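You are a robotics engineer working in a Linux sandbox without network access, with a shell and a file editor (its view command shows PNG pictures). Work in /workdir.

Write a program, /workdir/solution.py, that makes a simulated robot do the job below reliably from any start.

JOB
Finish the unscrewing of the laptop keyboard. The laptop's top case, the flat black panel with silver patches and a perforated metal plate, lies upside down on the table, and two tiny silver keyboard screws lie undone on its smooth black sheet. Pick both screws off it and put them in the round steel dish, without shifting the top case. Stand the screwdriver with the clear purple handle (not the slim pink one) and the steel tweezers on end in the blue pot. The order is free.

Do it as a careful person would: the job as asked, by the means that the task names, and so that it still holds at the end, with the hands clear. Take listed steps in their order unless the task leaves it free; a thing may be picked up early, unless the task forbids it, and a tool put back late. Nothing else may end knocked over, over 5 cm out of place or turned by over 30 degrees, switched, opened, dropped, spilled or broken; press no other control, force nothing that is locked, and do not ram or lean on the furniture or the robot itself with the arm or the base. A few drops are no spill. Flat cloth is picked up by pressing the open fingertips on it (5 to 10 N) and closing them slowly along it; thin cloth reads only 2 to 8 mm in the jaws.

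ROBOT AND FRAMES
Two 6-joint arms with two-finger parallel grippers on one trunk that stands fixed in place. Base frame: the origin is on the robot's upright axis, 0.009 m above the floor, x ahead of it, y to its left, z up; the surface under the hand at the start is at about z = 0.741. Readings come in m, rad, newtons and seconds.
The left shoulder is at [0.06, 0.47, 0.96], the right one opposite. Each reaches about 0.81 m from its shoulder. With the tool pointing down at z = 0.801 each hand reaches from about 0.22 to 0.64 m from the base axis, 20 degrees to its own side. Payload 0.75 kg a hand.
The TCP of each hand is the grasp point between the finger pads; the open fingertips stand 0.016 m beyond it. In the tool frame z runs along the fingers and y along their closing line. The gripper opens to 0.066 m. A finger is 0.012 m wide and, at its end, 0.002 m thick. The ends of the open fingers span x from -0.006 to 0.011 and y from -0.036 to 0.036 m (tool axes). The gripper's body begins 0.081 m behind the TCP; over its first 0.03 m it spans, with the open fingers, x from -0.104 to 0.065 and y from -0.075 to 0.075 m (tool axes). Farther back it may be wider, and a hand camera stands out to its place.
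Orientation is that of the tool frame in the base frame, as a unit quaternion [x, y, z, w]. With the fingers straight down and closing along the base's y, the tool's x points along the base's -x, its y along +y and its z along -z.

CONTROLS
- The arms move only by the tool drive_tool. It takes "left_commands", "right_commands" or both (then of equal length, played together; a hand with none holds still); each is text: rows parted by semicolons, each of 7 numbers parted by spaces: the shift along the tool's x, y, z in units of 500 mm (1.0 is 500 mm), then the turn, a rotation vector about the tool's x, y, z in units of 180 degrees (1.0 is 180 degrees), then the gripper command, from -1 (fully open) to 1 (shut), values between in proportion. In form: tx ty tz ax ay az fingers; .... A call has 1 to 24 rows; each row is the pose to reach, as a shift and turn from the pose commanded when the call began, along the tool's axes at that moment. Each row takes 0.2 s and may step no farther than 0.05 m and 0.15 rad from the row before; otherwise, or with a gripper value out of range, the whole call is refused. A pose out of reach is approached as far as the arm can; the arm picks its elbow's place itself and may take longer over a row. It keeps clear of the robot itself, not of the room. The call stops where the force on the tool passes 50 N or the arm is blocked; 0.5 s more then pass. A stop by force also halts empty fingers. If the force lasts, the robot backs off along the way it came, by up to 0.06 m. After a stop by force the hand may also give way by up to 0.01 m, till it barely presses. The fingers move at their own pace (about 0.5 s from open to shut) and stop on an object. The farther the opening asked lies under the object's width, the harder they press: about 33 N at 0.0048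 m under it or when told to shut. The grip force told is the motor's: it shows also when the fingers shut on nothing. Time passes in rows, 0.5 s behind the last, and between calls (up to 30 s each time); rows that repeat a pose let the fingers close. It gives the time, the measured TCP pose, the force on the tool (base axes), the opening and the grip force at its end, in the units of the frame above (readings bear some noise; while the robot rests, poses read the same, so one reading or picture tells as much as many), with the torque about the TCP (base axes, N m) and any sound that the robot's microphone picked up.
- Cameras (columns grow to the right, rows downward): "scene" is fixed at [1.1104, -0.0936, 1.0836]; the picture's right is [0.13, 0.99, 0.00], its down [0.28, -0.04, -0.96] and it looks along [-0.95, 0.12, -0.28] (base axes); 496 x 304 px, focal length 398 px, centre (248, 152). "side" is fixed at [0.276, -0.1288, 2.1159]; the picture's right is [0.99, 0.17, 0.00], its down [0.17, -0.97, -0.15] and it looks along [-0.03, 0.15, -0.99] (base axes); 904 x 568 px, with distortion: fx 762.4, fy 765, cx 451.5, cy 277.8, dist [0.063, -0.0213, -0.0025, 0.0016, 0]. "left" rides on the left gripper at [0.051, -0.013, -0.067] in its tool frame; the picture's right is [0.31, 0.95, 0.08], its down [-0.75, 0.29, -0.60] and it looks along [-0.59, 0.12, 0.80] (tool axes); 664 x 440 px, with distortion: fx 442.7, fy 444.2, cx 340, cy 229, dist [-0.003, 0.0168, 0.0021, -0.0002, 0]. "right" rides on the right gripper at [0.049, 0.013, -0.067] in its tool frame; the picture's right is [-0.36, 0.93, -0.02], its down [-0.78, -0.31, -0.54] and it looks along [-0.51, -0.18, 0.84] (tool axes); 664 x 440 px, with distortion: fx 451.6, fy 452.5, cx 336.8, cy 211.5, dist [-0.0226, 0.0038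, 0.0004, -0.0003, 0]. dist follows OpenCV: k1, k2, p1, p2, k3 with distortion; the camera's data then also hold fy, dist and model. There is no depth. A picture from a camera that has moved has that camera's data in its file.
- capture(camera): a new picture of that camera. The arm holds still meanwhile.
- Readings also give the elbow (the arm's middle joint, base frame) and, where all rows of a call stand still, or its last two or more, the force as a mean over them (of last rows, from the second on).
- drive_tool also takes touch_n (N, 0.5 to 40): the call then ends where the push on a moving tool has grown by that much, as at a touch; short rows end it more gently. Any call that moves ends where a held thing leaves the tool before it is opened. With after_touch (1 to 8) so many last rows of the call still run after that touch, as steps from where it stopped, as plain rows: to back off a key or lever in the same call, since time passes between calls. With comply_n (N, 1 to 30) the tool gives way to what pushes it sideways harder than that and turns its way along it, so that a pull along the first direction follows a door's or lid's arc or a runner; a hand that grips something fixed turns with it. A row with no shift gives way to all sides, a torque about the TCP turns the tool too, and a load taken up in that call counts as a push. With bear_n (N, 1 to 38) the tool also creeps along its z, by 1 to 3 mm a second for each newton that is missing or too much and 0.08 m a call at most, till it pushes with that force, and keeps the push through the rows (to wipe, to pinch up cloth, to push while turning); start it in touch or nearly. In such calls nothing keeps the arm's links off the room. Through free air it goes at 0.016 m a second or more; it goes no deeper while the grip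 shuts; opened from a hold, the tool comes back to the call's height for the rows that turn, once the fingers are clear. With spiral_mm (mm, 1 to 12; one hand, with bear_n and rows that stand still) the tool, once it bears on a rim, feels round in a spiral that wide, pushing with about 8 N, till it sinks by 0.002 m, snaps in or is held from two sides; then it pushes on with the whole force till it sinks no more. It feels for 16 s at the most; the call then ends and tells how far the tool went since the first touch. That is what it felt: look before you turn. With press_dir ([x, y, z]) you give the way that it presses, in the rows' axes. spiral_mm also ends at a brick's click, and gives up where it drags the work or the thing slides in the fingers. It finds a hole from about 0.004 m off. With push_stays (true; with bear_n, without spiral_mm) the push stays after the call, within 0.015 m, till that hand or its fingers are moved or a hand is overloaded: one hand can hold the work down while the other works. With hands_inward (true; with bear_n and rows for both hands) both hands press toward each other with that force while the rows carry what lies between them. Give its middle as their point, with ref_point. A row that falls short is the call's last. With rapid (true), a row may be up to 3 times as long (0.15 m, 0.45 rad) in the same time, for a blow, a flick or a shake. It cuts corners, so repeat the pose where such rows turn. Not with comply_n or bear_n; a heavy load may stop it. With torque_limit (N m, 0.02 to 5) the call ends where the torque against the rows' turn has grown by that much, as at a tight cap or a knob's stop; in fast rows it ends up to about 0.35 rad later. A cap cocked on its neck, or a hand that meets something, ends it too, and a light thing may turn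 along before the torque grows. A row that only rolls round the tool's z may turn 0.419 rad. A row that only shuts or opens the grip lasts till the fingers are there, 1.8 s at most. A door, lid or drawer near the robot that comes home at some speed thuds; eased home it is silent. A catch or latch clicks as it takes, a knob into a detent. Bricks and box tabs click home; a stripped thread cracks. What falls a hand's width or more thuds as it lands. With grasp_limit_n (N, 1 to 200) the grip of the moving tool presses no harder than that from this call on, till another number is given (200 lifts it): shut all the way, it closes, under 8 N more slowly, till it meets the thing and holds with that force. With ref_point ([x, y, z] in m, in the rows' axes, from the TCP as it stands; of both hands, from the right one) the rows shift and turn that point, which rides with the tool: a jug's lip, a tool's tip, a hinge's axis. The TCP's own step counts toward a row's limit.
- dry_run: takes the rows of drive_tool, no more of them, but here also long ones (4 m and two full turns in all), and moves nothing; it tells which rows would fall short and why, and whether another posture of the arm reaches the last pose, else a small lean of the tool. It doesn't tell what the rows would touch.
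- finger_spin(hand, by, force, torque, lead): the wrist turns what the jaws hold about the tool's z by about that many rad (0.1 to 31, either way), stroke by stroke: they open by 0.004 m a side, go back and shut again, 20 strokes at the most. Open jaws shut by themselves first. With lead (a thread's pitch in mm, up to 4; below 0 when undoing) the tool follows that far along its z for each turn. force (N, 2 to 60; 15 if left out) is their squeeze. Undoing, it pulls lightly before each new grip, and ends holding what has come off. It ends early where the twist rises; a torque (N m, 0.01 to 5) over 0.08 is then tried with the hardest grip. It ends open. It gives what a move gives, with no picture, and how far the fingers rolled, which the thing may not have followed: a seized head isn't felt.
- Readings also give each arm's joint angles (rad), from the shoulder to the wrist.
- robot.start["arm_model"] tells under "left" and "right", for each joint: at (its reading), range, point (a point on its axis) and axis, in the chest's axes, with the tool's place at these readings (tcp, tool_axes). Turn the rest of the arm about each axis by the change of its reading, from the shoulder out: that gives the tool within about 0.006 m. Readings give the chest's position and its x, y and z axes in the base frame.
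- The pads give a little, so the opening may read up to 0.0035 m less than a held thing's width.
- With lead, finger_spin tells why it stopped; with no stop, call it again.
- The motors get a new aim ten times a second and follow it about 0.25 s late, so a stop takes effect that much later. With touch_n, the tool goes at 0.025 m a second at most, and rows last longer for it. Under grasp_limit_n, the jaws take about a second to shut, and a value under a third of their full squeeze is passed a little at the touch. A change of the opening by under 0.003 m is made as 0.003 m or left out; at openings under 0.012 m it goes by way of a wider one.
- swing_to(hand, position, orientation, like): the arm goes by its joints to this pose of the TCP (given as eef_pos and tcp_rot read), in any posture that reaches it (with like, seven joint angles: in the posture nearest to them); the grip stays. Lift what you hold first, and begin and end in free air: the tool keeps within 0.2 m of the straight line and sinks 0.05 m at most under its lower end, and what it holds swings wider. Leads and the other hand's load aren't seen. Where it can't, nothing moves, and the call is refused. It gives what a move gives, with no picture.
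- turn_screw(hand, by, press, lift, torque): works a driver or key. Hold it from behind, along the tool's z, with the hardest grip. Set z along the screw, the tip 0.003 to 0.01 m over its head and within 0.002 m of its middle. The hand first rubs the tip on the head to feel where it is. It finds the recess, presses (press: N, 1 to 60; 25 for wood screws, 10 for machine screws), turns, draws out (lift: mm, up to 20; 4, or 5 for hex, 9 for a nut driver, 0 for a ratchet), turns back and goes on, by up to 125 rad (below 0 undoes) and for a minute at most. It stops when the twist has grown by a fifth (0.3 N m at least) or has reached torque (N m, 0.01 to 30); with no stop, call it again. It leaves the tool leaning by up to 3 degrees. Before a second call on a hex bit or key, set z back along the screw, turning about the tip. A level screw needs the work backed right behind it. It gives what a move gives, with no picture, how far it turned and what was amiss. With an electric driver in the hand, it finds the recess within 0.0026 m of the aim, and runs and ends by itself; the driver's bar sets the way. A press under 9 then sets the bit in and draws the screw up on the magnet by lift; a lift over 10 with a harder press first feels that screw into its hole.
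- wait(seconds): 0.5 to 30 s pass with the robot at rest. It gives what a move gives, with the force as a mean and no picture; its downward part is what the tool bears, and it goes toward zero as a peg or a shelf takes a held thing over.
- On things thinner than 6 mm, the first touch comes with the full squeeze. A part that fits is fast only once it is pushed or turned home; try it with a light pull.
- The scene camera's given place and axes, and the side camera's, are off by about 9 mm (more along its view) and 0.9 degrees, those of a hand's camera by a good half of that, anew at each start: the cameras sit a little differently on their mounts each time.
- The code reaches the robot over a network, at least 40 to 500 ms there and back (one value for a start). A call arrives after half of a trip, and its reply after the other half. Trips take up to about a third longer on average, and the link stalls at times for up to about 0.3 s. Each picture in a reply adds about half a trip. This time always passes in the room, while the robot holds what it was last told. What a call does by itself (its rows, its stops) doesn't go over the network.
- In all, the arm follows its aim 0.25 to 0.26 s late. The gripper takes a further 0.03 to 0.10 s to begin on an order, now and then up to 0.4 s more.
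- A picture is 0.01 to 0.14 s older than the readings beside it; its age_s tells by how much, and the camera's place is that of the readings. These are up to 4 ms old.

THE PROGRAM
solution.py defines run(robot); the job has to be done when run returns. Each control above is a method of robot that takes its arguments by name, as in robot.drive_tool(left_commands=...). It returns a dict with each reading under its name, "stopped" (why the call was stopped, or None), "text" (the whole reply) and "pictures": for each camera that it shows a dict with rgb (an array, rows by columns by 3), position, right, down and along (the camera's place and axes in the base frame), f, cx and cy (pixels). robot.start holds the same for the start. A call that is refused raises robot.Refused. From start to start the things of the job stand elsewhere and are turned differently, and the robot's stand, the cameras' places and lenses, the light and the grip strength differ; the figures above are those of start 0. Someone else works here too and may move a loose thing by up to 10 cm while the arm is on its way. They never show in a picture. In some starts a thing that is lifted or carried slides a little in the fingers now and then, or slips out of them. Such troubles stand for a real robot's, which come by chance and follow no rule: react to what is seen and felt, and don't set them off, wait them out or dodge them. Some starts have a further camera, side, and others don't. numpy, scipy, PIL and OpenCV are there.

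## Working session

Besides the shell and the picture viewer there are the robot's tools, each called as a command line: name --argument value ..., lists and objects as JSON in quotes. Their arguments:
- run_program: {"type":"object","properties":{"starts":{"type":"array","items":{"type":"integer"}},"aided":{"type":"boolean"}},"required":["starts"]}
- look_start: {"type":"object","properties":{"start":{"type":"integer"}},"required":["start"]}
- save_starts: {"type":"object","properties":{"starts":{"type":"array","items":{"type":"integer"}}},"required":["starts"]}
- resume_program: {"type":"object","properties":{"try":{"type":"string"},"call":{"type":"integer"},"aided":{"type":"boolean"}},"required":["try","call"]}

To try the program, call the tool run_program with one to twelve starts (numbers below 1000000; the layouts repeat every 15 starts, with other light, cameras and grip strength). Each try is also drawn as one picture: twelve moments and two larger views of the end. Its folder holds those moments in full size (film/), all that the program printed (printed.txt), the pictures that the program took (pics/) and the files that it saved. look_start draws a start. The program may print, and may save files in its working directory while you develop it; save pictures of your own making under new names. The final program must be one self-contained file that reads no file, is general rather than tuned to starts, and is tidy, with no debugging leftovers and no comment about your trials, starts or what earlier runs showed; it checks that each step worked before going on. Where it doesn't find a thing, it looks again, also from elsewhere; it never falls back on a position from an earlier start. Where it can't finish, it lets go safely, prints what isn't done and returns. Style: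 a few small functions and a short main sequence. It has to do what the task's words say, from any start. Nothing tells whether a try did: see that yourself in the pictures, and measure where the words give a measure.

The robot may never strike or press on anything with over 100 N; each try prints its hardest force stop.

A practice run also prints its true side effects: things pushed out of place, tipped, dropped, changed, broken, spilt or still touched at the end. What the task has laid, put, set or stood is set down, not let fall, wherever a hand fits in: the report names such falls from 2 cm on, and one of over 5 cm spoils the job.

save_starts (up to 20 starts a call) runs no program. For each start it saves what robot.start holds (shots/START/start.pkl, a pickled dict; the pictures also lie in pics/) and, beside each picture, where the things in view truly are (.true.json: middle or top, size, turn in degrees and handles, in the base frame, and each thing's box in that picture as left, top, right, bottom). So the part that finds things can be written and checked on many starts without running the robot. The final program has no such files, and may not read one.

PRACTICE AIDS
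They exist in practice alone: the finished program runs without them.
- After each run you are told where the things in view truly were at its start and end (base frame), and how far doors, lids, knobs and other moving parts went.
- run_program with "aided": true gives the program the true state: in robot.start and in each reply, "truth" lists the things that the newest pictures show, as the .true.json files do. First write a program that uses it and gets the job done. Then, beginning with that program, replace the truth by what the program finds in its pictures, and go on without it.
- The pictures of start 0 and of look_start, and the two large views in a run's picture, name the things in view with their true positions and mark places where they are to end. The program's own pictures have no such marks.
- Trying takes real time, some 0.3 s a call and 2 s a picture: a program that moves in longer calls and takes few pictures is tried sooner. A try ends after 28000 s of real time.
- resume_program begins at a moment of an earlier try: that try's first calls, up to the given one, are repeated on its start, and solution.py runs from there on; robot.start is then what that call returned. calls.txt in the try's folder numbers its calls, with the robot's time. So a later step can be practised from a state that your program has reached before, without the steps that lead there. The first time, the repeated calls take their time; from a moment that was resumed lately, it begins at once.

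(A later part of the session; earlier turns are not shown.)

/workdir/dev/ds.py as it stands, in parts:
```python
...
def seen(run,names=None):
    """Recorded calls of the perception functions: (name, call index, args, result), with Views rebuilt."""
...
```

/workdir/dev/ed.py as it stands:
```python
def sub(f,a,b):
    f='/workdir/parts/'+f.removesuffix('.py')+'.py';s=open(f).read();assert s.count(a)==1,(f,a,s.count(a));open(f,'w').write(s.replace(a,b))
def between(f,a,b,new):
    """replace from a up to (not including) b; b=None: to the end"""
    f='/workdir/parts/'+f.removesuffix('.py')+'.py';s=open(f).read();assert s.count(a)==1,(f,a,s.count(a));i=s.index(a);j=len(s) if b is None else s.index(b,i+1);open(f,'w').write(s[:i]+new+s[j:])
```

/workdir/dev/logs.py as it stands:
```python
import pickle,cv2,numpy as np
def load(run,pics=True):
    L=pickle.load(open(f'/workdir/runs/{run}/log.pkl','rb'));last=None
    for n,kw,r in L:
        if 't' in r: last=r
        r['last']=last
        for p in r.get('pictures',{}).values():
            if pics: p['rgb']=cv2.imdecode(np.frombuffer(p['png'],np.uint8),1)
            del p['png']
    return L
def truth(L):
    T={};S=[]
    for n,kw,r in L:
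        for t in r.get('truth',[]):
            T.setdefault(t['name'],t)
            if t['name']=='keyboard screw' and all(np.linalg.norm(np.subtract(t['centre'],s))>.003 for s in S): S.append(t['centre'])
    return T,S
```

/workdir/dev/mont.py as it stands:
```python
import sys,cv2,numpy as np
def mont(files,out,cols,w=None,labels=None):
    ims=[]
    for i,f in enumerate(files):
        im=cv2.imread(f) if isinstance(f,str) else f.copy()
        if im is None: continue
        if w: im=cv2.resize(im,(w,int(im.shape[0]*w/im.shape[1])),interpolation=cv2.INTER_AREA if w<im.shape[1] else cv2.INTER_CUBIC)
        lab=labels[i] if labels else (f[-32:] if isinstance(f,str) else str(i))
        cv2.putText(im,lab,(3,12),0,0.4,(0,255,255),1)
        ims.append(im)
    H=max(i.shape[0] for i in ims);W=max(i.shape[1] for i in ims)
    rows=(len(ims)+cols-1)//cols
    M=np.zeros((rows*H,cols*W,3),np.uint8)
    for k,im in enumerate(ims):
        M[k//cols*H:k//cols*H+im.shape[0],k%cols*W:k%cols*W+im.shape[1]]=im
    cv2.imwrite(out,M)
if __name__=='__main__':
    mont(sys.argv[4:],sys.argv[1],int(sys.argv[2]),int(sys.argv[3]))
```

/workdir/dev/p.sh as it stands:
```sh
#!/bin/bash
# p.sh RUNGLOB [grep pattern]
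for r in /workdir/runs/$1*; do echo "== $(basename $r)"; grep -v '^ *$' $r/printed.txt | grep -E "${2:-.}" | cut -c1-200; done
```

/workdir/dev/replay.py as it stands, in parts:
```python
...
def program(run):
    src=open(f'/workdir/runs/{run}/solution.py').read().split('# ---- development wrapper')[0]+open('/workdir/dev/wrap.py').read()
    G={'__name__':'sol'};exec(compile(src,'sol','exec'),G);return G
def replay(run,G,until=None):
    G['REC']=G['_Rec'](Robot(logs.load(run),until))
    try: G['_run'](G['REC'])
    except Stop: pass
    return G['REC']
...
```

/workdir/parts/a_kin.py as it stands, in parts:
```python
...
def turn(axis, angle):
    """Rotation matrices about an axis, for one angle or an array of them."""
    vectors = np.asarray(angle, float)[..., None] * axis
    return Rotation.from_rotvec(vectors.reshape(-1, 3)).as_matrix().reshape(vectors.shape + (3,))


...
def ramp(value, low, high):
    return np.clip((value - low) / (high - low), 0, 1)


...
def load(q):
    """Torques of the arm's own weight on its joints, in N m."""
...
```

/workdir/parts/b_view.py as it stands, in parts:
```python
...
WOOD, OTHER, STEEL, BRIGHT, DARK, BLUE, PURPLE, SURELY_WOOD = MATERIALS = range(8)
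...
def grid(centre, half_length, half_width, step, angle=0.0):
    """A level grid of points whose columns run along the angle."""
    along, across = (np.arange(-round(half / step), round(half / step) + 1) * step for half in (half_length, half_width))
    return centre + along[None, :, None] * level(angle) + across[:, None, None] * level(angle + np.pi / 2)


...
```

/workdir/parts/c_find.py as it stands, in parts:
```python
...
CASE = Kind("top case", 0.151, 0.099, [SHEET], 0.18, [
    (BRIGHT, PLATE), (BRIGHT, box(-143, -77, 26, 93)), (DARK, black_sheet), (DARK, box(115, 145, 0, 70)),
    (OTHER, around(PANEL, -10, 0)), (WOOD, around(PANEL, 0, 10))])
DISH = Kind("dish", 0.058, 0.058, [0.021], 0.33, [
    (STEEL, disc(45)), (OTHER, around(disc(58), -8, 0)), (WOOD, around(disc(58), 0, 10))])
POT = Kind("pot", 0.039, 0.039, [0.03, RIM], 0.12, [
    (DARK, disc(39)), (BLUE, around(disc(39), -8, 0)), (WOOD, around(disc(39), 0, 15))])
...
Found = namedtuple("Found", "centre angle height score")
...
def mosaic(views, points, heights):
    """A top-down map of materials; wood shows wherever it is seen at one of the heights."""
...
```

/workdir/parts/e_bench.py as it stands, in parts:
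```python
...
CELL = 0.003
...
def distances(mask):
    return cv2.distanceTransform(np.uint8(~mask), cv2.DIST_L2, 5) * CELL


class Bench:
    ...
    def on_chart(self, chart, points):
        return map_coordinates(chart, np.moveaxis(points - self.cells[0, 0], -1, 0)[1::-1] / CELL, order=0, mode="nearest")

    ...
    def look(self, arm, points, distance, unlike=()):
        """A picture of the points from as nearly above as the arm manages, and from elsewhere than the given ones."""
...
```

run_program --starts '[124,127,76,132,133,134,138,146]' --aided true

```text
start 124: the program ran to its end; ended at 451 s after 338 calls; force stops 0; side effects: none; picture: runs/029_start124/film.png
truly, at the start (base frame, m): steel screw dish middle [0.266, 0.066, 0.766], turned 175.0 degrees; clear purple screwdriver middle [0.374, 0.363, 0.76], turned 61.0 degrees; blue tool pot middle [0.48, 0.212, 0.797], turned -105.0 degrees; steel tweezers middle [0.523, -0.124, 0.755], turned 26.0 degrees; touchpad ribbon end middle [0.389, -0.079, 0.77], turned to -0.0 degrees (shut 0.0, open 80.0); touchpad ribbon fold middle [0.376, -0.097, 0.765], turned to -0.0 degrees (shut 0.0, open 80.0); old laptop keyboard middle [0.316, -0.167, 0.758], turned -89.0 degrees; touchpad ribbon root middle [0.387, -0.123, 0.763], turned to -0.5 degrees (shut 0.0, open 80.0); keyboard ribbon fold middle [0.397, -0.154, 0.771], turned to -1.6 degrees (shut 0.0, open 80.0); keyboard ribbon end middle [0.412, -0.151, 0.776], turned to -0.0 degrees (shut 0.0, open 80.0); laptop top case middle [0.324, -0.166, 0.759], turned -89.0 degrees; keyboard ribbon root middle [0.387, -0.156, 0.766], turned to -1.8 degrees (shut 0.0, open 80.0); silver foil tape middle [0.349, -0.188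, 0.761], turned to -0.0 degrees (shut 0.0, open 150.0); tweezer leaf middle [0.518, -0.126, 0.76], turned to -0.0 degrees (shut 0.0, open 3.0); left laptop speaker middle [0.571, 0.256, 0.761], turned -71.0 degrees; right laptop speaker middle [0.603, 0.141, 0.761], turned -71.0 degrees
truly, at the end (base frame, m): steel screw dish middle [0.266, 0.066, 0.766], turned 175.0 degrees; clear purple screwdriver middle [0.479, 0.223, 0.812], turned -40.0 degrees; blue tool pot middle [0.48, 0.213, 0.797], turned -105.0 degrees; steel tweezers middle [0.473, 0.208, 0.811], turned 61.0 degrees; tweezer leaf middle [0.47, 0.202, 0.812], turned to -0.0 degrees (shut 0.0, open 3.0)
truly, parts that move: touchpad ribbon end turns from 0 (shut) to 80 (open) degrees: -0 at the start, -0.1 to -0 on the way, -0.1 at the end; touchpad ribbon fold turns from 0 (shut) to 80 (open) degrees: -0 at the start, -0.4 to -0 on the way, -0.4 at the end; touchpad ribbon root turns from 0 (shut) to 80 (open) degrees: -0.5 at the start, -0.9 to -0.5 on the way, -0.9 at the end; keyboard ribbon fold turns from 0 (shut) to 80 (open) degrees: -1.6 at the start, -2.1 to -1.6 on the way, -2.1 at the end; keyboard ribbon end turns from 0 (shut) to 80 (open) degrees: -0 at the start, -0.2 to -0 on the way, -0.2 at the end; keyboard ribbon root turns from 0 (shut) to 80 (open) degrees: -1.8 at the start, -2.3 to -1.8 on the way, -2.3 at the end; silver foil tape turns from 0 (shut) to 150 (open) degrees: -0 at the start, -0 to -0 on the way, -0 at the end; tweezer leaf turns from 0 (shut) to 3 (open) degrees: -0 at the start, -0 to 0.1 on the way, -0 at the end

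start 127: the program ran to its end; ended at 541 s after 382 calls; force stops 0; side effects: none; picture: runs/029_start127/film.png
truly, at the start (base frame, m): keyboard screw middle [0.275, -0.04, 0.748], turned 128.0 degrees; steel screw dish middle [0.266, 0.159, 0.753], turned -142.0 degrees; clear purple screwdriver middle [0.321, 0.322, 0.747], turned -30.0 degrees; blue tool pot middle [0.453, 0.175, 0.784], turned -37.0 degrees; steel tweezers middle [0.548, 0.019, 0.742], turned 77.0 degrees; old laptop keyboard middle [0.336, -0.129, 0.745], turned -87.0 degrees; touchpad ribbon fold middle [0.392, -0.056, 0.752], turned to -0.0 degrees (shut 0.0, open 80.0); touchpad ribbon end middle [0.404, -0.038, 0.756], turned to -0.0 degrees (shut 0.0, open 80.0); laptop top case middle [0.343, -0.128, 0.746], turned -87.0 degrees; touchpad ribbon root middle [0.404, -0.082, 0.75], turned to -0.5 degrees (shut 0.0, open 80.0); keyboard ribbon fold middle [0.416, -0.112, 0.758], turned to -1.6 degrees (shut 0.0, open 80.0); keyboard ribbon root middle [0.405, -0.115, 0.753], turned to -1.8 degrees (shut 0.0, open 80.0); keyboard ribbon end middle [0.43, -0.109, 0.763], turned to -0.0 degrees (shut 0.0, open 80.0); silver foil tape middle [0.369, -0.148, 0.748], turned to -0.0 degrees (shut 0.0, open 150.0); right laptop speaker middle [0.535, 0.326, 0.748], turned -127.0 degrees; tweezer leaf middle [0.547, 0.014, 0.747], turned to -0.0 degrees (shut 0.0, open 3.0)
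truly, at the end (base frame, m): keyboard screw middle [0.27, 0.142, 0.747], turned 126.0 degrees; steel screw dish middle [0.266, 0.157, 0.753], turned -141.0 degrees; clear purple screwdriver middle [0.465, 0.177, 0.8], turned 147.0 degrees; blue tool pot middle [0.453, 0.174, 0.784], turned -37.0 degrees; steel tweezers middle [0.455, 0.163, 0.799], turned 47.0 degrees
truly, parts that move: touchpad ribbon fold turns from 0 (shut) to 80 (open) degrees: -0 at the start, -0.4 to -0 on the way, -0.4 at the end; touchpad ribbon end turns from 0 (shut) to 80 (open) degrees: -0 at the start, -0.1 to -0 on the way, -0.1 at the end; touchpad ribbon root turns from 0 (shut) to 80 (open) degrees: -0.5 at the start, -0.9 to -0.5 on the way, -0.9 at the end; keyboard ribbon fold turns from 0 (shut) to 80 (open) degrees: -1.6 at the start, -2.2 to -1.6 on the way, -2.2 at the end; keyboard ribbon root turns from 0 (shut) to 80 (open) degrees: -1.8 at the start, -2.3 to -1.8 on the way, -2.3 at the end; keyboard ribbon end turns from 0 (shut) to 80 (open) degrees: -0 at the start, -0.2 to -0 on the way, -0.2 at the end; silver foil tape turns from 0 (shut) to 150 (open) degrees: -0 at the start, -0 to -0 on the way, -0 at the end; tweezer leaf turns from 0 (shut) to 3 (open) degrees: -0 at the start, -0 to -0 on the way, -0 at the end

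start 76: the program ran to its end; ended at 492 s after 369 calls; force stops 0; side effects: none; picture: runs/029_start76/film.png
truly, at the start (base frame, m): steel screw dish middle [0.272, 0.087, 0.759], turned 16.0 degrees; clear purple screwdriver middle [0.416, 0.321, 0.752], turned -19.0 degrees; blue tool pot middle [0.465, 0.079, 0.79], turned 78.0 degrees; steel tweezers middle [0.617, -0.159, 0.748], turned 14.0 degrees; old laptop keyboard middle [0.342, -0.19, 0.75], turned -90.0 degrees; laptop top case middle [0.349, -0.189, 0.751], turned -90.0 degrees; touchpad ribbon fold middle [0.403, -0.121, 0.758], turned to -0.0 degrees (shut 0.0, open 80.0); silver foil tape middle [0.374, -0.211, 0.753], turned to -0.0 degrees (shut 0.0, open 150.0); keyboard ribbon fold middle [0.423, -0.178, 0.763], turned to -1.6 degrees (shut 0.0, open 80.0); keyboard ribbon root middle [0.412, -0.18, 0.759], turned to -1.8 degrees (shut 0.0, open 80.0); keyboard ribbon end middle [0.438, -0.175, 0.769], turned to -0.0 degrees (shut 0.0, open 80.0); touchpad ribbon end middle [0.416, -0.103, 0.762], turned to -0.0 degrees (shut 0.0, open 80.0); touchpad ribbon root middle [0.413, -0.147, 0.755], turned to -0.5 degrees (shut 0.0, open 80.0); tweezer leaf middle [0.612, -0.16, 0.752], turned to -0.0 degrees (shut 0.0, open 3.0)
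truly, at the end (base frame, m): steel screw dish middle [0.272, 0.083, 0.759], turned 16.0 degrees; clear purple screwdriver middle [0.474, 0.079, 0.805], turned 155.0 degrees; blue tool pot middle [0.465, 0.079, 0.79], turned 78.0 degrees; steel tweezers middle [0.481, 0.1, 0.81], turned -124.0 degrees
truly, parts that move: touchpad ribbon fold turns from 0 (shut) to 80 (open) degrees: -0 at the start, -0.3 to -0 on the way, -0.3 at the end; silver foil tape turns from 0 (shut) to 150 (open) degrees: -0 at the start, -0 to -0 on the way, -0 at the end; keyboard ribbon fold turns from 0 (shut) to 80 (open) degrees: -1.6 at the start, -2.1 to -1.6 on the way, -2.1 at the end; keyboard ribbon root turns from 0 (shut) to 80 (open) degrees: -1.8 at the start, -2 to -1.8 on the way, -2 at the end; keyboard ribbon end turns from 0 (shut) to 80 (open) degrees: -0 at the start, -0.2 to -0 on the way, -0.2 at the end; touchpad ribbon end turns from 0 (shut) to 80 (open) degrees: -0 at the start, -0 to -0 on the way, -0 at the end; touchpad ribbon root turns from 0 (shut) to 80 (open) degrees: -0.5 at the start, -0.9 to -0.5 on the way, -0.9 at the end; tweezer leaf turns from 0 (shut) to 3 (open) degrees: -0 at the start, -0 to 0.1 on the way, -0 at the end

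start 132: the program ran to its end; ended at 417 s after 302 calls; force stops 0; side effects: none; picture: runs/029_start132/film.png
truly, at the start (base frame, m): keyboard screw middle [0.321, -0.18, 0.753], turned -97.0 degrees; steel screw dish middle [0.351, -0.014, 0.758], turned 41.0 degrees; clear purple screwdriver middle [0.535, 0.237, 0.751], turned 55.0 degrees; blue tool pot middle [0.498, 0.049, 0.789], turned -124.0 degrees; steel tweezers middle [0.589, -0.255, 0.747], turned -166.0 degrees; old laptop keyboard middle [0.37, -0.278, 0.749], turned -96.0 degrees; laptop top case middle [0.377, -0.277, 0.751], turned -96.0 degrees; silver foil tape middle [0.4, -0.302, 0.753], turned to -0.0 degrees (shut 0.0, open 150.0); keyboard ribbon fold middle [0.452, -0.274, 0.762], turned to -1.6 degrees (shut 0.0, open 80.0); keyboard ribbon root middle [0.441, -0.274, 0.758], turned to -1.8 degrees (shut 0.0, open 80.0); keyboard ribbon end middle [0.467, -0.273, 0.768], turned to -0.0 degrees (shut 0.0, open 80.0); touchpad ribbon fold middle [0.437, -0.215, 0.757], turned to -0.0 degrees (shut 0.0, open 80.0); touchpad ribbon root middle [0.445, -0.242, 0.754], turned to -0.5 degrees (shut 0.0, open 80.0); touchpad ribbon end middle [0.452, -0.198, 0.761], turned to -0.0 degrees (shut 0.0, open 80.0); tweezer leaf middle [0.594, -0.253, 0.751], turned to -0.0 degrees (shut 0.0, open 3.0); left laptop speaker middle [0.663, 0.083, 0.753], turned -41.0 degrees
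truly, at the end (base frame, m): keyboard screw middle [0.354, -0.001, 0.752], turned 13.0 degrees; steel screw dish middle [0.351, -0.014, 0.758], turned 41.0 degrees; keyboard screw middle [0.35, -0.028, 0.752], turned 0.0 degrees; clear purple screwdriver middle [0.499, 0.04, 0.804], turned 131.0 degrees; blue tool pot middle [0.498, 0.049, 0.789], turned -124.0 degrees; steel tweezers middle [0.508, 0.048, 0.8], turned -128.0 degrees; silver foil tape middle [0.4, -0.302, 0.753], turned to -0.0 degrees (shut 0.0, open 150.0); old laptop keyboard middle [0.37, -0.278, 0.749], turned -96.0 degrees; laptop top case middle [0.377, -0.277, 0.751], turned -96.0 degrees; keyboard ribbon end middle [0.467, -0.273, 0.767], turned to -0.2 degrees (shut 0.0, open 80.0); keyboard ribbon fold middle [0.452, -0.274, 0.762], turned to -2.0 degrees (shut 0.0, open 80.0); keyboard ribbon root middle [0.441, -0.275, 0.758], turned to -2.2 degrees (shut 0.0, open 80.0)
truly, parts that move: silver foil tape turns from 0 (shut) to 150 (open) degrees: -0 at the start, -0 to -0 on the way, -0 at the end; keyboard ribbon fold turns from 0 (shut) to 80 (open) degrees: -1.6 at the start, -2 to -1.6 on the way, -2 at the end; keyboard ribbon root turns from 0 (shut) to 80 (open) degrees: -1.8 at the start, -2.2 to -1.8 on the way, -2.2 at the end; keyboard ribbon end turns from 0 (shut) to 80 (open) degrees: -0 at the start, -0.2 to -0 on the way, -0.2 at the end; touchpad ribbon fold turns from 0 (shut) to 80 (open) degrees: -0 at the start, -0.3 to -0 on the way, -0.3 at the end; touchpad ribbon root turns from 0 (shut) to 80 (open) degrees: -0.5 at the start, -0.8 to -0.5 on the way, -0.8 at the end; touchpad ribbon end turns from 0 (shut) to 80 (open) degrees: -0 at the start, -0 to -0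 on the way, -0 at the end; tweezer leaf turns from 0 (shut) to 3 (open) degrees: -0 at the start, -0 to 0.5 on the way, -0 at the end

start 133: the program ran to its end; ended at 903 s after 698 calls; force stops 0; side effects: none; picture: runs/029_start133/film.png
truly, at the start (base frame, m): keyboard screw middle [0.361, -0.098, 0.758], turned -97.0 degrees; steel screw dish middle [0.445, 0.067, 0.762], turned -79.0 degrees; keyboard screw middle [0.347, -0.157, 0.758], turned -97.0 degrees; clear purple screwdriver middle [0.461, 0.203, 0.756], turned 129.0 degrees; blue tool pot middle [0.62, 0.166, 0.793], turned 119.0 degrees; steel tweezers middle [0.599, -0.158, 0.751], turned 100.0 degrees; old laptop keyboard middle [0.406, -0.196, 0.754], turned -97.0 degrees; laptop top case middle [0.413, -0.195, 0.755], turned -97.0 degrees; touchpad ribbon fold middle [0.475, -0.134, 0.761], turned to -0.0 degrees (shut 0.0, open 80.0); silver foil tape middle [0.436, -0.22, 0.757], turned to -0.0 degrees (shut 0.0, open 150.0); touchpad ribbon end middle [0.49, -0.117, 0.766], turned to -0.0 degrees (shut 0.0, open 80.0); keyboard ribbon root middle [0.477, -0.193, 0.762], turned to -1.8 degrees (shut 0.0, open 80.0); touchpad ribbon root middle [0.482, -0.161, 0.759], turned to -0.5 degrees (shut 0.0, open 80.0); keyboard ribbon fold middle [0.488, -0.193, 0.767], turned to -1.6 degrees (shut 0.0, open 80.0); keyboard ribbon end middle [0.503, -0.192, 0.772], turned to -0.0 degrees (shut 0.0, open 80.0); tweezer leaf middle [0.6, -0.163, 0.756], turned to -0.0 degrees (shut 0.0, open 3.0)
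truly, at the end (base frame, m): steel screw dish middle [0.438, 0.071, 0.762], turned -80.0 degrees; clear purple screwdriver middle [0.629, 0.162, 0.808], turned 145.0 degrees; blue tool pot middle [0.622, 0.165, 0.793], turned 120.0 degrees; steel tweezers middle [0.614, 0.164, 0.804], turned -43.0 degrees
truly, parts that move: touchpad ribbon fold turns from 0 (shut) to 80 (open) degrees: -0 at the start, -0.3 to -0 on the way, -0.3 at the end; silver foil tape turns from 0 (shut) to 150 (open) degrees: -0 at the start, -0 to -0 on the way, -0 at the end; touchpad ribbon end turns from 0 (shut) to 80 (open) degrees: -0 at the start, -0 to -0 on the way, -0 at the end; keyboard ribbon root turns from 0 (shut) to 80 (open) degrees: -1.8 at the start, -2.2 to -1.8 on the way, -2.2 at the end; touchpad ribbon root turns from 0 (shut) to 80 (open) degrees: -0.5 at the start, -0.8 to -0.5 on the way, -0.8 at the end; keyboard ribbon fold turns from 0 (shut) to 80 (open) degrees: -1.6 at the start, -2.1 to -1.6 on the way, -2.1 at the end; keyboard ribbon end turns from 0 (shut) to 80 (open) degrees: -0 at the start, -0.2 to -0 on the way, -0.2 at the end; tweezer leaf turns from 0 (shut) to 3 (open) degrees: -0 at the start, -0 to 3.3 on the way, -0 at the end

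start 134: the program ran to its end; ended at 491 s after 354 calls; force stops 0; side effects: none; picture: runs/029_start134/film.png
truly, at the start (base frame, m): steel screw dish middle [0.259, 0.068, 0.764], turned -82.0 degrees; clear purple screwdriver middle [0.306, 0.185, 0.758], turned -161.0 degrees; blue tool pot middle [0.446, 0.144, 0.795], turned 174.0 degrees; steel tweezers middle [0.5, -0.055, 0.753], turned -79.0 degrees; touchpad ribbon end middle [0.374, -0.103, 0.767], turned to -0.0 degrees (shut 0.0, open 80.0); touchpad ribbon fold middle [0.362, -0.122, 0.763], turned to -0.0 degrees (shut 0.0, open 80.0); touchpad ribbon root middle [0.374, -0.148, 0.761], turned to -0.5 degrees (shut 0.0, open 80.0); old laptop keyboard middle [0.305, -0.194, 0.755], turned -87.0 degrees; keyboard ribbon end middle [0.4, -0.175, 0.774], turned to -0.0 degrees (shut 0.0, open 80.0); keyboard ribbon fold middle [0.386, -0.178, 0.769], turned to -1.6 degrees (shut 0.0, open 80.0); keyboard ribbon root middle [0.375, -0.18, 0.764], turned to -1.8 degrees (shut 0.0, open 80.0); laptop top case middle [0.312, -0.193, 0.757], turned -87.0 degrees; silver foil tape middle [0.339, -0.214, 0.759], turned to -0.0 degrees (shut 0.0, open 150.0); left laptop speaker middle [0.536, 0.249, 0.759], turned -71.0 degrees; right laptop speaker middle [0.567, 0.133, 0.759], turned -71.0 degrees; tweezer leaf middle [0.499, -0.05, 0.757], turned to -0.0 degrees (shut 0.0, open 3.0)
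truly, at the end (base frame, m): keyboard screw middle [0.258, 0.054, 0.758], turned -73.0 degrees; steel screw dish middle [0.259, 0.068, 0.764], turned -82.0 degrees; keyboard screw middle [0.255, 0.08, 0.758], turned 112.0 degrees; clear purple screwdriver middle [0.45, 0.136, 0.81], turned 151.0 degrees; blue tool pot middle [0.446, 0.144, 0.795], turned 174.0 degrees; steel tweezers middle [0.454, 0.147, 0.806], turned -109.0 degrees
truly, parts that move: touchpad ribbon end turns from 0 (shut) to 80 (open) degrees: -0 at the start, -0.1 to -0 on the way, -0.1 at the end; touchpad ribbon fold turns from 0 (shut) to 80 (open) degrees: -0 at the start, -0.4 to -0 on the way, -0.4 at the end; touchpad ribbon root turns from 0 (shut) to 80 (open) degrees: -0.5 at the start, -0.9 to -0.5 on the way, -0.9 at the end; keyboard ribbon end turns from 0 (shut) to 80 (open) degrees: -0 at the start, -0.2 to -0 on the way, -0.2 at the end; keyboard ribbon fold turns from 0 (shut) to 80 (open) degrees: -1.6 at the start, -2.1 to -1.6 on the way, -2.1 at the end; keyboard ribbon root turns from 0 (shut) to 80 (open) degrees: -1.8 at the start, -2.3 to -1.8 on the way, -2.3 at the end; silver foil tape turns from 0 (shut) to 150 (open) degrees: -0 at the start, -0 to -0 on the way, -0 at the end; tweezer leaf turns from 0 (shut) to 3 (open) degrees: -0 at the start, -0 to 1.4 on the way, -0 at the end

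start 138: the program ran to its end; ended at 513 s after 312 calls; force stops 0; side effects: none; picture: runs/029_start138/film.png
truly, at the start (base frame, m): keyboard screw middle [0.094, -0.745, 0.767], turned -3.0 degrees; steel screw dish middle [0.26, -0.882, 0.771], turned -68.0 degrees; clear purple screwdriver middle [0.393, -0.708, 0.765], turned 106.0 degrees; blue tool pot middle [0.426, -0.911, 0.802], turned 160.0 degrees; steel tweezers middle [0.196, -1.054, 0.76], turned -41.0 degrees; keyboard ribbon end middle [0.031, -0.896, 0.781], turned to -0.0 degrees (shut 0.0, open 80.0); touchpad ribbon end middle [0.101, -0.867, 0.775], turned to -0.0 degrees (shut 0.0, open 80.0); touchpad ribbon fold middle [0.082, -0.856, 0.77], turned to -0.0 degrees (shut 0.0, open 80.0); keyboard ribbon fold middle [0.027, -0.882, 0.776], turned to -1.6 degrees (shut 0.0, open 80.0); touchpad ribbon root middle [0.057, -0.868, 0.768], turned to -0.5 degrees (shut 0.0, open 80.0); keyboard ribbon root middle [0.025, -0.871, 0.771], turned to -1.8 degrees (shut 0.0, open 80.0); laptop top case middle [0.009, -0.809, 0.764], turned -174.0 degrees; silver foil tape middle [-0.011, -0.837, 0.766], turned to -0.0 degrees (shut 0.0, open 150.0); old laptop keyboard middle [0.007, -0.803, 0.763], turned -174.0 degrees; tweezer leaf middle [0.192, -1.051, 0.765], turned to -0.0 degrees (shut 0.0, open 3.0); yellow-capped precision screwdriver middle [0.146, -1.149, 0.765], turned -70.0 degrees
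truly, at the end (base frame, m): steel screw dish middle [0.26, -0.882, 0.771], turned -68.0 degrees; clear purple screwdriver middle [0.435, -0.915, 0.817], turned 119.0 degrees; blue tool pot middle [0.427, -0.911, 0.802], turned 160.0 degrees; steel tweezers middle [0.426, -0.918, 0.813], turned 121.0 degrees
truly, parts that move: keyboard ribbon end turns from 0 (shut) to 80 (open) degrees: -0 at the start, -0.3 to -0 on the way, -0.3 at the end; touchpad ribbon end turns from 0 (shut) to 80 (open) degrees: -0 at the start, -0.1 to -0 on the way, -0.1 at the end; touchpad ribbon fold turns from 0 (shut) to 80 (open) degrees: -0 at the start, -0.5 to -0 on the way, -0.5 at the end; keyboard ribbon fold turns from 0 (shut) to 80 (open) degrees: -1.6 at the start, -2.4 to -1.6 on the way, -2.4 at the end; touchpad ribbon root turns from 0 (shut) to 80 (open) degrees: -0.5 at the start, -1.1 to -0.5 on the way, -1.1 at the end; keyboard ribbon root turns from 0 (shut) to 80 (open) degrees: -1.8 at the start, -2.5 to -1.8 on the way, -2.5 at the end; silver foil tape turns from 0 (shut) to 150 (open) degrees: -0 at the start, -0 to -0 on the way, -0 at the end; tweezer leaf turns from 0 (shut) to 3 (open) degrees: -0 at the start, -0 to 1 on the way, -0 at the end

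start 146: the program ran to its end; ended at 379 s after 288 calls; force stops 0; side effects: none; picture: runs/029_start146/film.png
truly, at the start (base frame, m): steel screw dish middle [0.539, -0.503, 0.77], turned 44.0 degrees; clear purple screwdriver middle [0.723, -0.276, 0.764], turned 49.0 degrees; blue tool pot middle [0.801, -0.524, 0.802], turned -101.0 degrees; steel tweezers middle [0.657, -0.718, 0.76], turned 6.0 degrees
truly, at the end (base frame, m): steel screw dish middle [0.537, -0.506, 0.77], turned 43.0 degrees; clear purple screwdriver middle [0.811, -0.526, 0.816], turned -171.0 degrees; blue tool pot middle [0.803, -0.525, 0.802], turned -100.0 degrees; steel tweezers middle [0.797, -0.524, 0.813], turned -8.0 degrees; old laptop keyboard middle [0.422, -0.703, 0.762], turned -129.0 degrees
truly, parts that move: silver foil tape turns from 0 (shut) to 150 (open) degrees: -0 at the start, -0 to -0 on the way, -0 at the end; touchpad ribbon fold turns from 0 (shut) to 80 (open) degrees: -0 at the start, -0.3 to -0 on the way, -0.3 at the end; keyboard ribbon root turns from 0 (shut) to 80 (open) degrees: -1.8 at the start, -2.3 to -1.8 on the way, -2.3 at the end; keyboard ribbon fold turns from 0 (shut) to 80 (open) degrees: -1.6 at the start, -2.1 to -1.6 on the way, -2.1 at the end; touchpad ribbon root turns from 0 (shut) to 80 (open) degrees: -0.5 at the start, -0.8 to -0.5 on the way, -0.8 at the end; keyboard ribbon end turns from 0 (shut) to 80 (open) degrees: -0 at the start, -0.2 to -0 on the way, -0.2 at the end; touchpad ribbon end turns from 0 (shut) to 80 (open) degrees: -0 at the start, -0 to -0 on the way, -0 at the end; tweezer leaf turns from 0 (shut) to 3 (open) degrees: -0 at the start, -0 to 0.2 on the way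, -0 at the end
```

```bash
cd /workdir; dev/p.sh 029 '^[a-zDN]' | cut -c1-140;  dev/p.sh 029_start133 '^[a-zDN]|width|END|specks|hover|at |locate dish' | sed 's/ z\[[^]]*\]//g' | cut -c1-130 | head -60
```

```text
== 029_start124
Done.
== 029_start127
tweezers into the pot: the tool has been moved
Done.
== 029_start132
Done.
== 029_start133
tweezers into the pot: the tool has been moved
tweezers into the pot: there is no free spot to lay it on
tweezers into the pot: there is no free spot to lay it on
putting back: stopped in row 1 (right hand): the held thing left the tool; the commanded pose is now the measured one
tweezers into the pot: the tool has been moved
tweezers into the pot: there is no free spot to lay it on
Done.
== 029_start134
tweezers into the pot: stopped in row 7 (left hand): the held thing left the tool; the commanded pose is now the measured one
Done.
== 029_start138
Done.
== 029_start146
Done.
== 029_start76
tweezers into the pot: the tool has been moved
Done.
== 029_start133
130/101 locate dish [443.   62.6 748.6] 0.0 0.83 <445 67 762 y-79.0 t0>
130/101 specks 0.06 [] 0.01
143/110 specks 0.1 [0.62 0.41] 0.05
153/115 specks 0.08 [0.35] 0.0
153/115 hover [array([-1.7677, -0.0194,  0.    ])] <361 -98 758.0 t0> <347 -157 758.0 t0>
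164/128 at [-2.08  3.22 -2.68]
166/129 width 3.8
194/153 locate dish [439.5  64.1 749.6] 0.0 0.83 <442 69 762 y-80.0 t0>
194/153 specks 0.06 [0.61] 0.02
194/153 END <361 -98 758.0 t0> <442 57 756.0 t61> <442 69 762 y-80.0 t0>
198/156 locate dish [439.5  63.6 749.7] 0.0 0.83 <442 69 762 y-80.0 t0>
198/156 specks 0.06 [0.59] 0.01
210/165 specks 0.1 [0.41] 0.02
221/170 specks 0.08 [0.33] 0.0
221/170 hover [array([-1.5193, -0.0653,  0.    ])] <361 -98 758.0 t0>
231/183 at [ 0.16  2.08 -1.54]
234/184 width 3.8
262/208 locate dish [435.5  66.1 750.1] 0.0 0.83 <438 71 762 y-80.0 t0>
262/208 specks 0.06 [0.9  0.54] 0.01
262/208 END <441 79 756.0 t59> <440 58 756.0 t61> <438 71 762 y-80.0 t0>
tweezers into the pot: the tool has been moved
313/243 at [-1.45  1.25  0.04]
315/244 width 7.5
tweezers into the pot: there is no free spot to lay it on
368/291 at [ 0.93 -1.54 -0.79]
370/292 width 6.8
tweezers into the pot: there is no free spot to lay it on
putting back: stopped in row 1 (right hand): the held thing left the tool; the commanded pose is now the measured one
tweezers into the pot: the tool has been moved
512/393 at [0.39 1.75 0.83]
514/394 width 7.6
tweezers into the pot: there is no free spot to lay it on
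594/470 at [-0.98 -0.33 -0.32]
596/471 width 9.6
624/492 END 0.05 <627 161 808 y145.0 t52> <621 166 793 y119.0 t0>
780/609 at [-0.55 -0.32  0.08]
782/610 width 7.1
858/673 at [-0.43  1.43 -1.06]
860/674 width 7.6
896/695 END 0.03 <614 164 804 y-43.0 t92> <622 165 793 y120.0 t0>
Done.
```

```bash
cd /workdir; dev/p.sh 029_start133 '^[a-zDN]|survey|plan|pass|shifted|locate [tp]|draw' | sed 's/ z\[[^]]*\]//g' | cut -c1-150; grep -h ' pass ' runs/0[12]*/printed.txt | tail -20
```

```text
== 029_start133
96/98 survey 30 ('top', 0.65) ('dis', 0.81) ('pot', 0.17) ('scr', 0.38) ('twe', 0.33)
266/211 locate tweezers [ 594.5 -162.9  750.3] 99.5 0.69 <599 -158 751 y100.0 t0>
266/211 plan 20.2 right 104.5 [15.  0.] -0.97
278/217 shifted 0.55 0.92 <659 -208 751 y100.0 t0>
tweezers into the pot: the tool has been moved
285/222 locate tweezers [ 649.  -178.9  750.3] 98.5 0.31 <659 -208 751 y100.0 t0>
290/225 locate tweezers [ 654.  -214.4  750.3] 99.0 0.75 <659 -208 751 y100.0 t0>
290/225 plan 22.9 right 67.5 [ 20.   -10.76] 0.94
304/232 shifted 0.0 1.0 <659 -208 751 y100.0 t0>
tweezers into the pot: there is no free spot to lay it on
345/272 locate tweezers [ 652.  -212.9  750.3] 98.5 0.73 <657 -207 751 y99.0 t0>
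345/272 plan 22.7 right 67.5 [ 20.   -10.76] -0.94
360/280 shifted 0.0 0.85 <657 -207 751 y99.0 t0>
tweezers into the pot: there is no free spot to lay it on
putting back: stopped in row 1 (right hand): the held thing left the tool; the commanded pose is now the measured one
388/304 locate tweezers [ 694.5 -183.4  750.2] 106.0 0.71 <701 -175 755 y105.0 t90>
399/309 shifted 0.23 1.0 <701 -175 755 y105.0 t90>
tweezers into the pot: the tool has been moved
409/315 locate tweezers [ 694.5 -183.4  750.2] 106.0 0.84 <701 -175 755 y105.0 t90>
420/320 shifted 0.11 1.0 <701 -175 755 y105.0 t90>
433/336 draw [3.09 4.53 0.64] [-54.7 -24.7  -0. ] [-0.52 -0.   -0.85] <701 -174 755 y105.0 t91>
447/343 locate tweezers [ 692.8 -181.6  750. ] 106.5 0.54 <698 -175 756 y107.0 t177>
453/346 locate tweezers [ 692.8 -181.6  750. ] 106.5 0.53 <698 -175 756 y107.0 t177>
464/351 shifted 0.12 1.0 <698 -175 756 y107.0 t177>
477/367 draw [ 3.66  3.3  -0.61] [-54.6 -24.9  -0. ] [-0.52 -0.   -0.85] <698 -175 753 y107.0 t179>
490/374 locate tweezers [ 641.2 -206.   749.9] 106.0 0.78 <646 -200 756 y107.0 t177>
490/374 plan 22.6 right 67.5 [ 10.   -11.28] 0.98
501/380 shifted 0.0 1.0 <646 -200 756 y107.0 t177>
tweezers into the pot: there is no free spot to lay it on
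570/449 locate pot [618.5 162.6 749.9] 0.0 0.84 <620 166 793 y119.0 t0>
573/452 plan 0.79 left 109.5 [-5.  0.] 1.0
584/457 shifted 0.06 0.69 <461 203 756 y129.0 t2>
624/492 locate pot [618.5 160.6 749.9] 0.0 0.71 <621 166 793 y119.0 t0>
725/588 survey 30 ('top', 0.63) ('dis', 0.79) ('pot', 0.16) ('scr', 0.04) ('twe', 0.3)
757/591 locate tweezers [ 644.3 -207.   749.6] 105.0 0.76 <649 -201 756 y105.0 t177>
757/591 plan 22.9 right 67.5 [ 10.   -11.28] -0.98
771/598 shifted 0.0 0.87 <649 -201 756 y105.0 t177>
784/611 pass [ 0.43 -0.02  0.75] 0.0 0.02 0.11 3.09
828/651 locate pot [618.8 161.  749.6] 0.0 0.8 <621 166 793 y119.0 t0>
832/654 locate tweezers [434.8 -16.5 749.6] 1.5 0.82 <438 -13 756 y2.0 t177>
832/654 plan 0.75 left 114.5 [25.  0.] 0.91
848/661 shifted 0.0 0.63 <438 -13 756 y2.0 t177>
896/695 locate pot [619.8 160.  749.6] 0.0 0.68 <622 165 793 y120.0 t0>
Done.
347 pass [0.35 0.05 0.75] 75.0 0.03 0.05 1.57
231/191 pass [0.35 0.06 0.75] 75.0 0.03 0.05 1.48
300/255 pass [0.35 0.03 0.75] 80.0 0.03 0.04 1.46
286/237 pass [0.35 0.05 0.75] 80.0 0.04 0.04 1.37
358/254 pass [0.55 0.82 0.76] 90.0 0.05 0.11 0.37
417/320 pass [0.55 0.82 0.76] 100.0 0.05 0.1 0.36
314/250 pass [0.55 0.8  0.76] 100.0 0.05 0.1 0.58
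608/355 pass [0.28 0.15 0.76] 270.0 0.04 0.11 1.37
784/611 pass [ 0.43 -0.02  0.75] 0.0 0.02 0.11 3.09
```

```bash
cd /workdir/dev && cat > t41.py <<'EOF'
import replay,sys,pickle,numpy as np
run=sys.argv[1];G=replay.program(run)
def po(bench,arm,kind):
    d=dict(cells=bench.cells,to_anything=bench.to_anything,to_bulky=bench.to_bulky,things={k:tuple(v) for k,v in bench.things.items()},table=bench.calibration.table,errors=[a.errors for a in bench.arms],held=tuple(arm.held),arm=arm.name)
    V=bench.calibration.views[:30];d['layers']=G['mosaic'](V,bench.cells,[0])
    pickle.dump(d,open('bench.pkl','wb'));raise replay.Stop
G['pass_on']=po
replay.replay(run,G)
EOF
OMP_NUM_THREADS=1 OPENBLAS_NUM_THREADS=1 python3 t41.py 029_start133 2>&1 | tail -3 | cut -c1-200; cat > t42.py <<'EOF'
from ds import *
d=pickle.load(open('bench.pkl','rb'));c=d['cells']
m=(abs(c[:,0,1])<.45);k=(c[0,:,0]>.15)&(c[0,:,0]<.85)
L=d['layers'];ims=[np.uint8(255*np.dstack([x]*3))[m][:,k] for x in (L[...,SURELY_WOOD],L[...,WOOD])]+[np.uint8(np.dstack([255*(d['to_bulky']<0),255*ramp(d['to_anything'],0,.05),255*(d['to_anything']>.025)]))[m][:,k]]
mont([x[::-1] for x in ims],'/workdir/v/m.png',3,460)
EOF
python3 t42.py
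```

```text
313/243 touch [-0.8 -1.2 -5.4 -2.6 -1.4 -3.1 -0.8 -4.  -0.2 -0.1  0. ] 7.71
313/243 at [-1.45  1.25  0.04]
315/244 width 7.5
```

View /workdir/v/m.png

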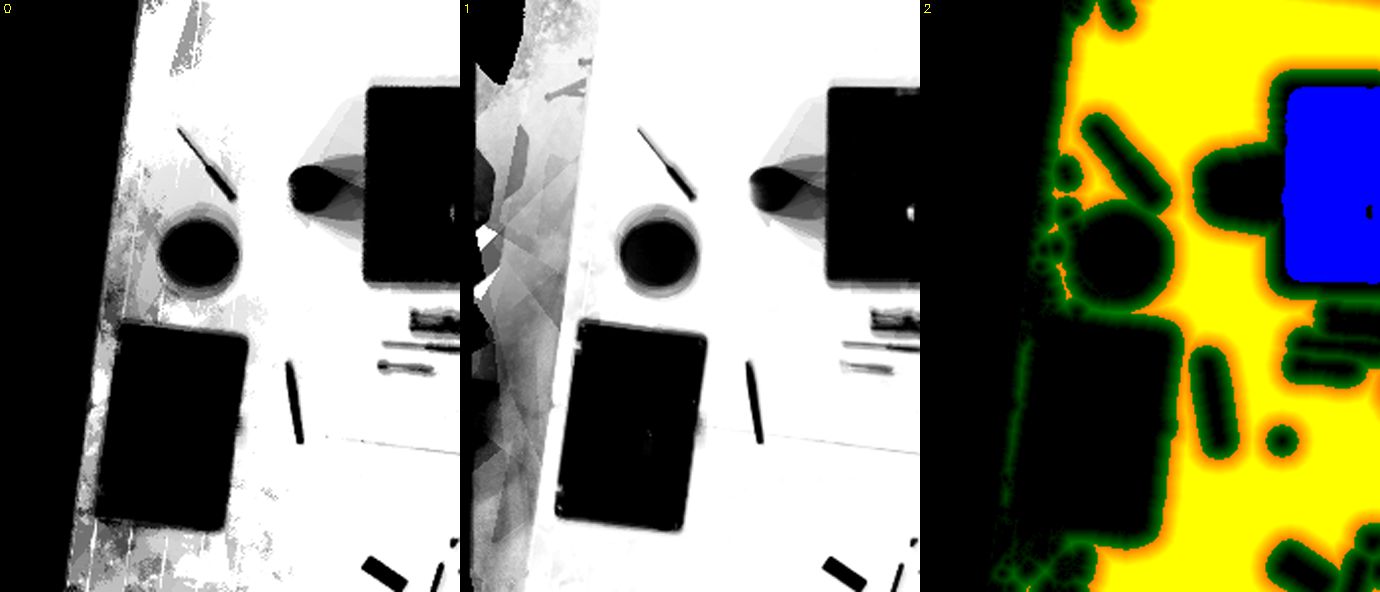

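```bash
cd /workdir/dev && python3 - <<'EOF'
from ed import *
between('e_bench','        self.cells = grid(centre, *reach, CELL)','    def look(','''        self.chart(views, grid(centre, *reach, CELL), things)

    def chart(self, views, cells, things):
        """Note how far each cell of the table lies from anything, and from anything bulky that is not part of the job."""
        layers = mosaic(views, cells, [0])
        bare = cv2.morphologyEx(np.uint8(layers[..., SURELY_WOOD] > 0.4), cv2.MORPH_CLOSE, np.ones((7, 7))) * layers[..., WOOD]
        to_anything = distances(bare < 0.6)
        table = cv2.fillConvexPoly(np.zeros(bare.shape), cv2.convexHull(cv2.findNonZero(np.uint8(to_anything > 0.02))), 1)
        unknown = table * layers[..., OTHER] > 0.7
        for kind in (CASE, DISH, POT):
            local = (cells - things[kind.name].centre) @ turn(Z, things[kind.name].angle)
            unknown &= (abs(local) - [kind.half_length, kind.half_width, 1]).max(-1) > 0.025
        self.things, self.cells, self.to_anything = things, cells, to_anything
        self.to_bulky = distances(distances(~unknown) > 0.025) - 0.025

''')
EOF
cat > t43.py <<'EOF'
"""cache survey layers of runs"""
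from ds import *
os.makedirs('ch',exist_ok=True)
for d in sorted(glob.glob('/workdir/runs/02[1239]*/seen.pkl'))[int(sys.argv[1])::2]:
    run=d.split('/')[-2];L,S=seen(run,['find']);a=S[0][2];cells=grid(a[2],*a[3],CELL)
    pickle.dump(dict(centre=a[2],reach=a[3],layers=np.float16(mosaic(a[1],cells,[0])),things={s[2][0].name:(s[3][0],s[3][1],s[2][0].heights[-1],s[3][-1]) for s in S[:5]},start={k:v for k,v in L[0][2].items() if k not in('last',)}),open(f'ch/{run}.pkl','wb'));del L,S
EOF
(python3 t43.py 0 & python3 t43.py 1; wait)
cat > bn.py <<'EOF'
from ds import *
import ds
def bench_of(f):
    d=pickle.load(open(f,'rb'));b=Bench(NS(start=d['start']));b.calibration.table=d['centre'][2]
    ds.mosaic=lambda *a: np.float32(d['layers'])
    b.chart(None,grid(d['centre'],*d['reach'],CELL),{k:Found(*v) for k,v in d['things'].items()});b.layers=np.float32(d['layers']);return b
EOF
cat > t44.py <<'EOF'
from bn import *
ims=[];lab=[]
for f in sorted(glob.glob('ch/*.pkl')):
    b=bench_of(f);P=grid(np.array([.5,0,0]),.7,1.45,.009)
    old=distances(b.layers[...,SURELY_WOOD]<.5);inside=(abs(P-b.cells.mean((0,1)))[...,:2]<np.ptp(b.cells,axis=(0,1))[:2]/2).all(-1)
    ims.append(np.uint8(inside[...,None]*np.dstack([255*(b.on_chart(b.to_bulky,P)<0),200*(b.on_chart(b.to_anything,P)>.012),200*(b.on_chart(old,P)>.012)]))[::-1]);lab.append(f.split('start')[-1][:-4])
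mont(ims,'/workdir/v/m.png',11,labels=lab)
EOF
python3 t44.py
```

```text
(no output)
```

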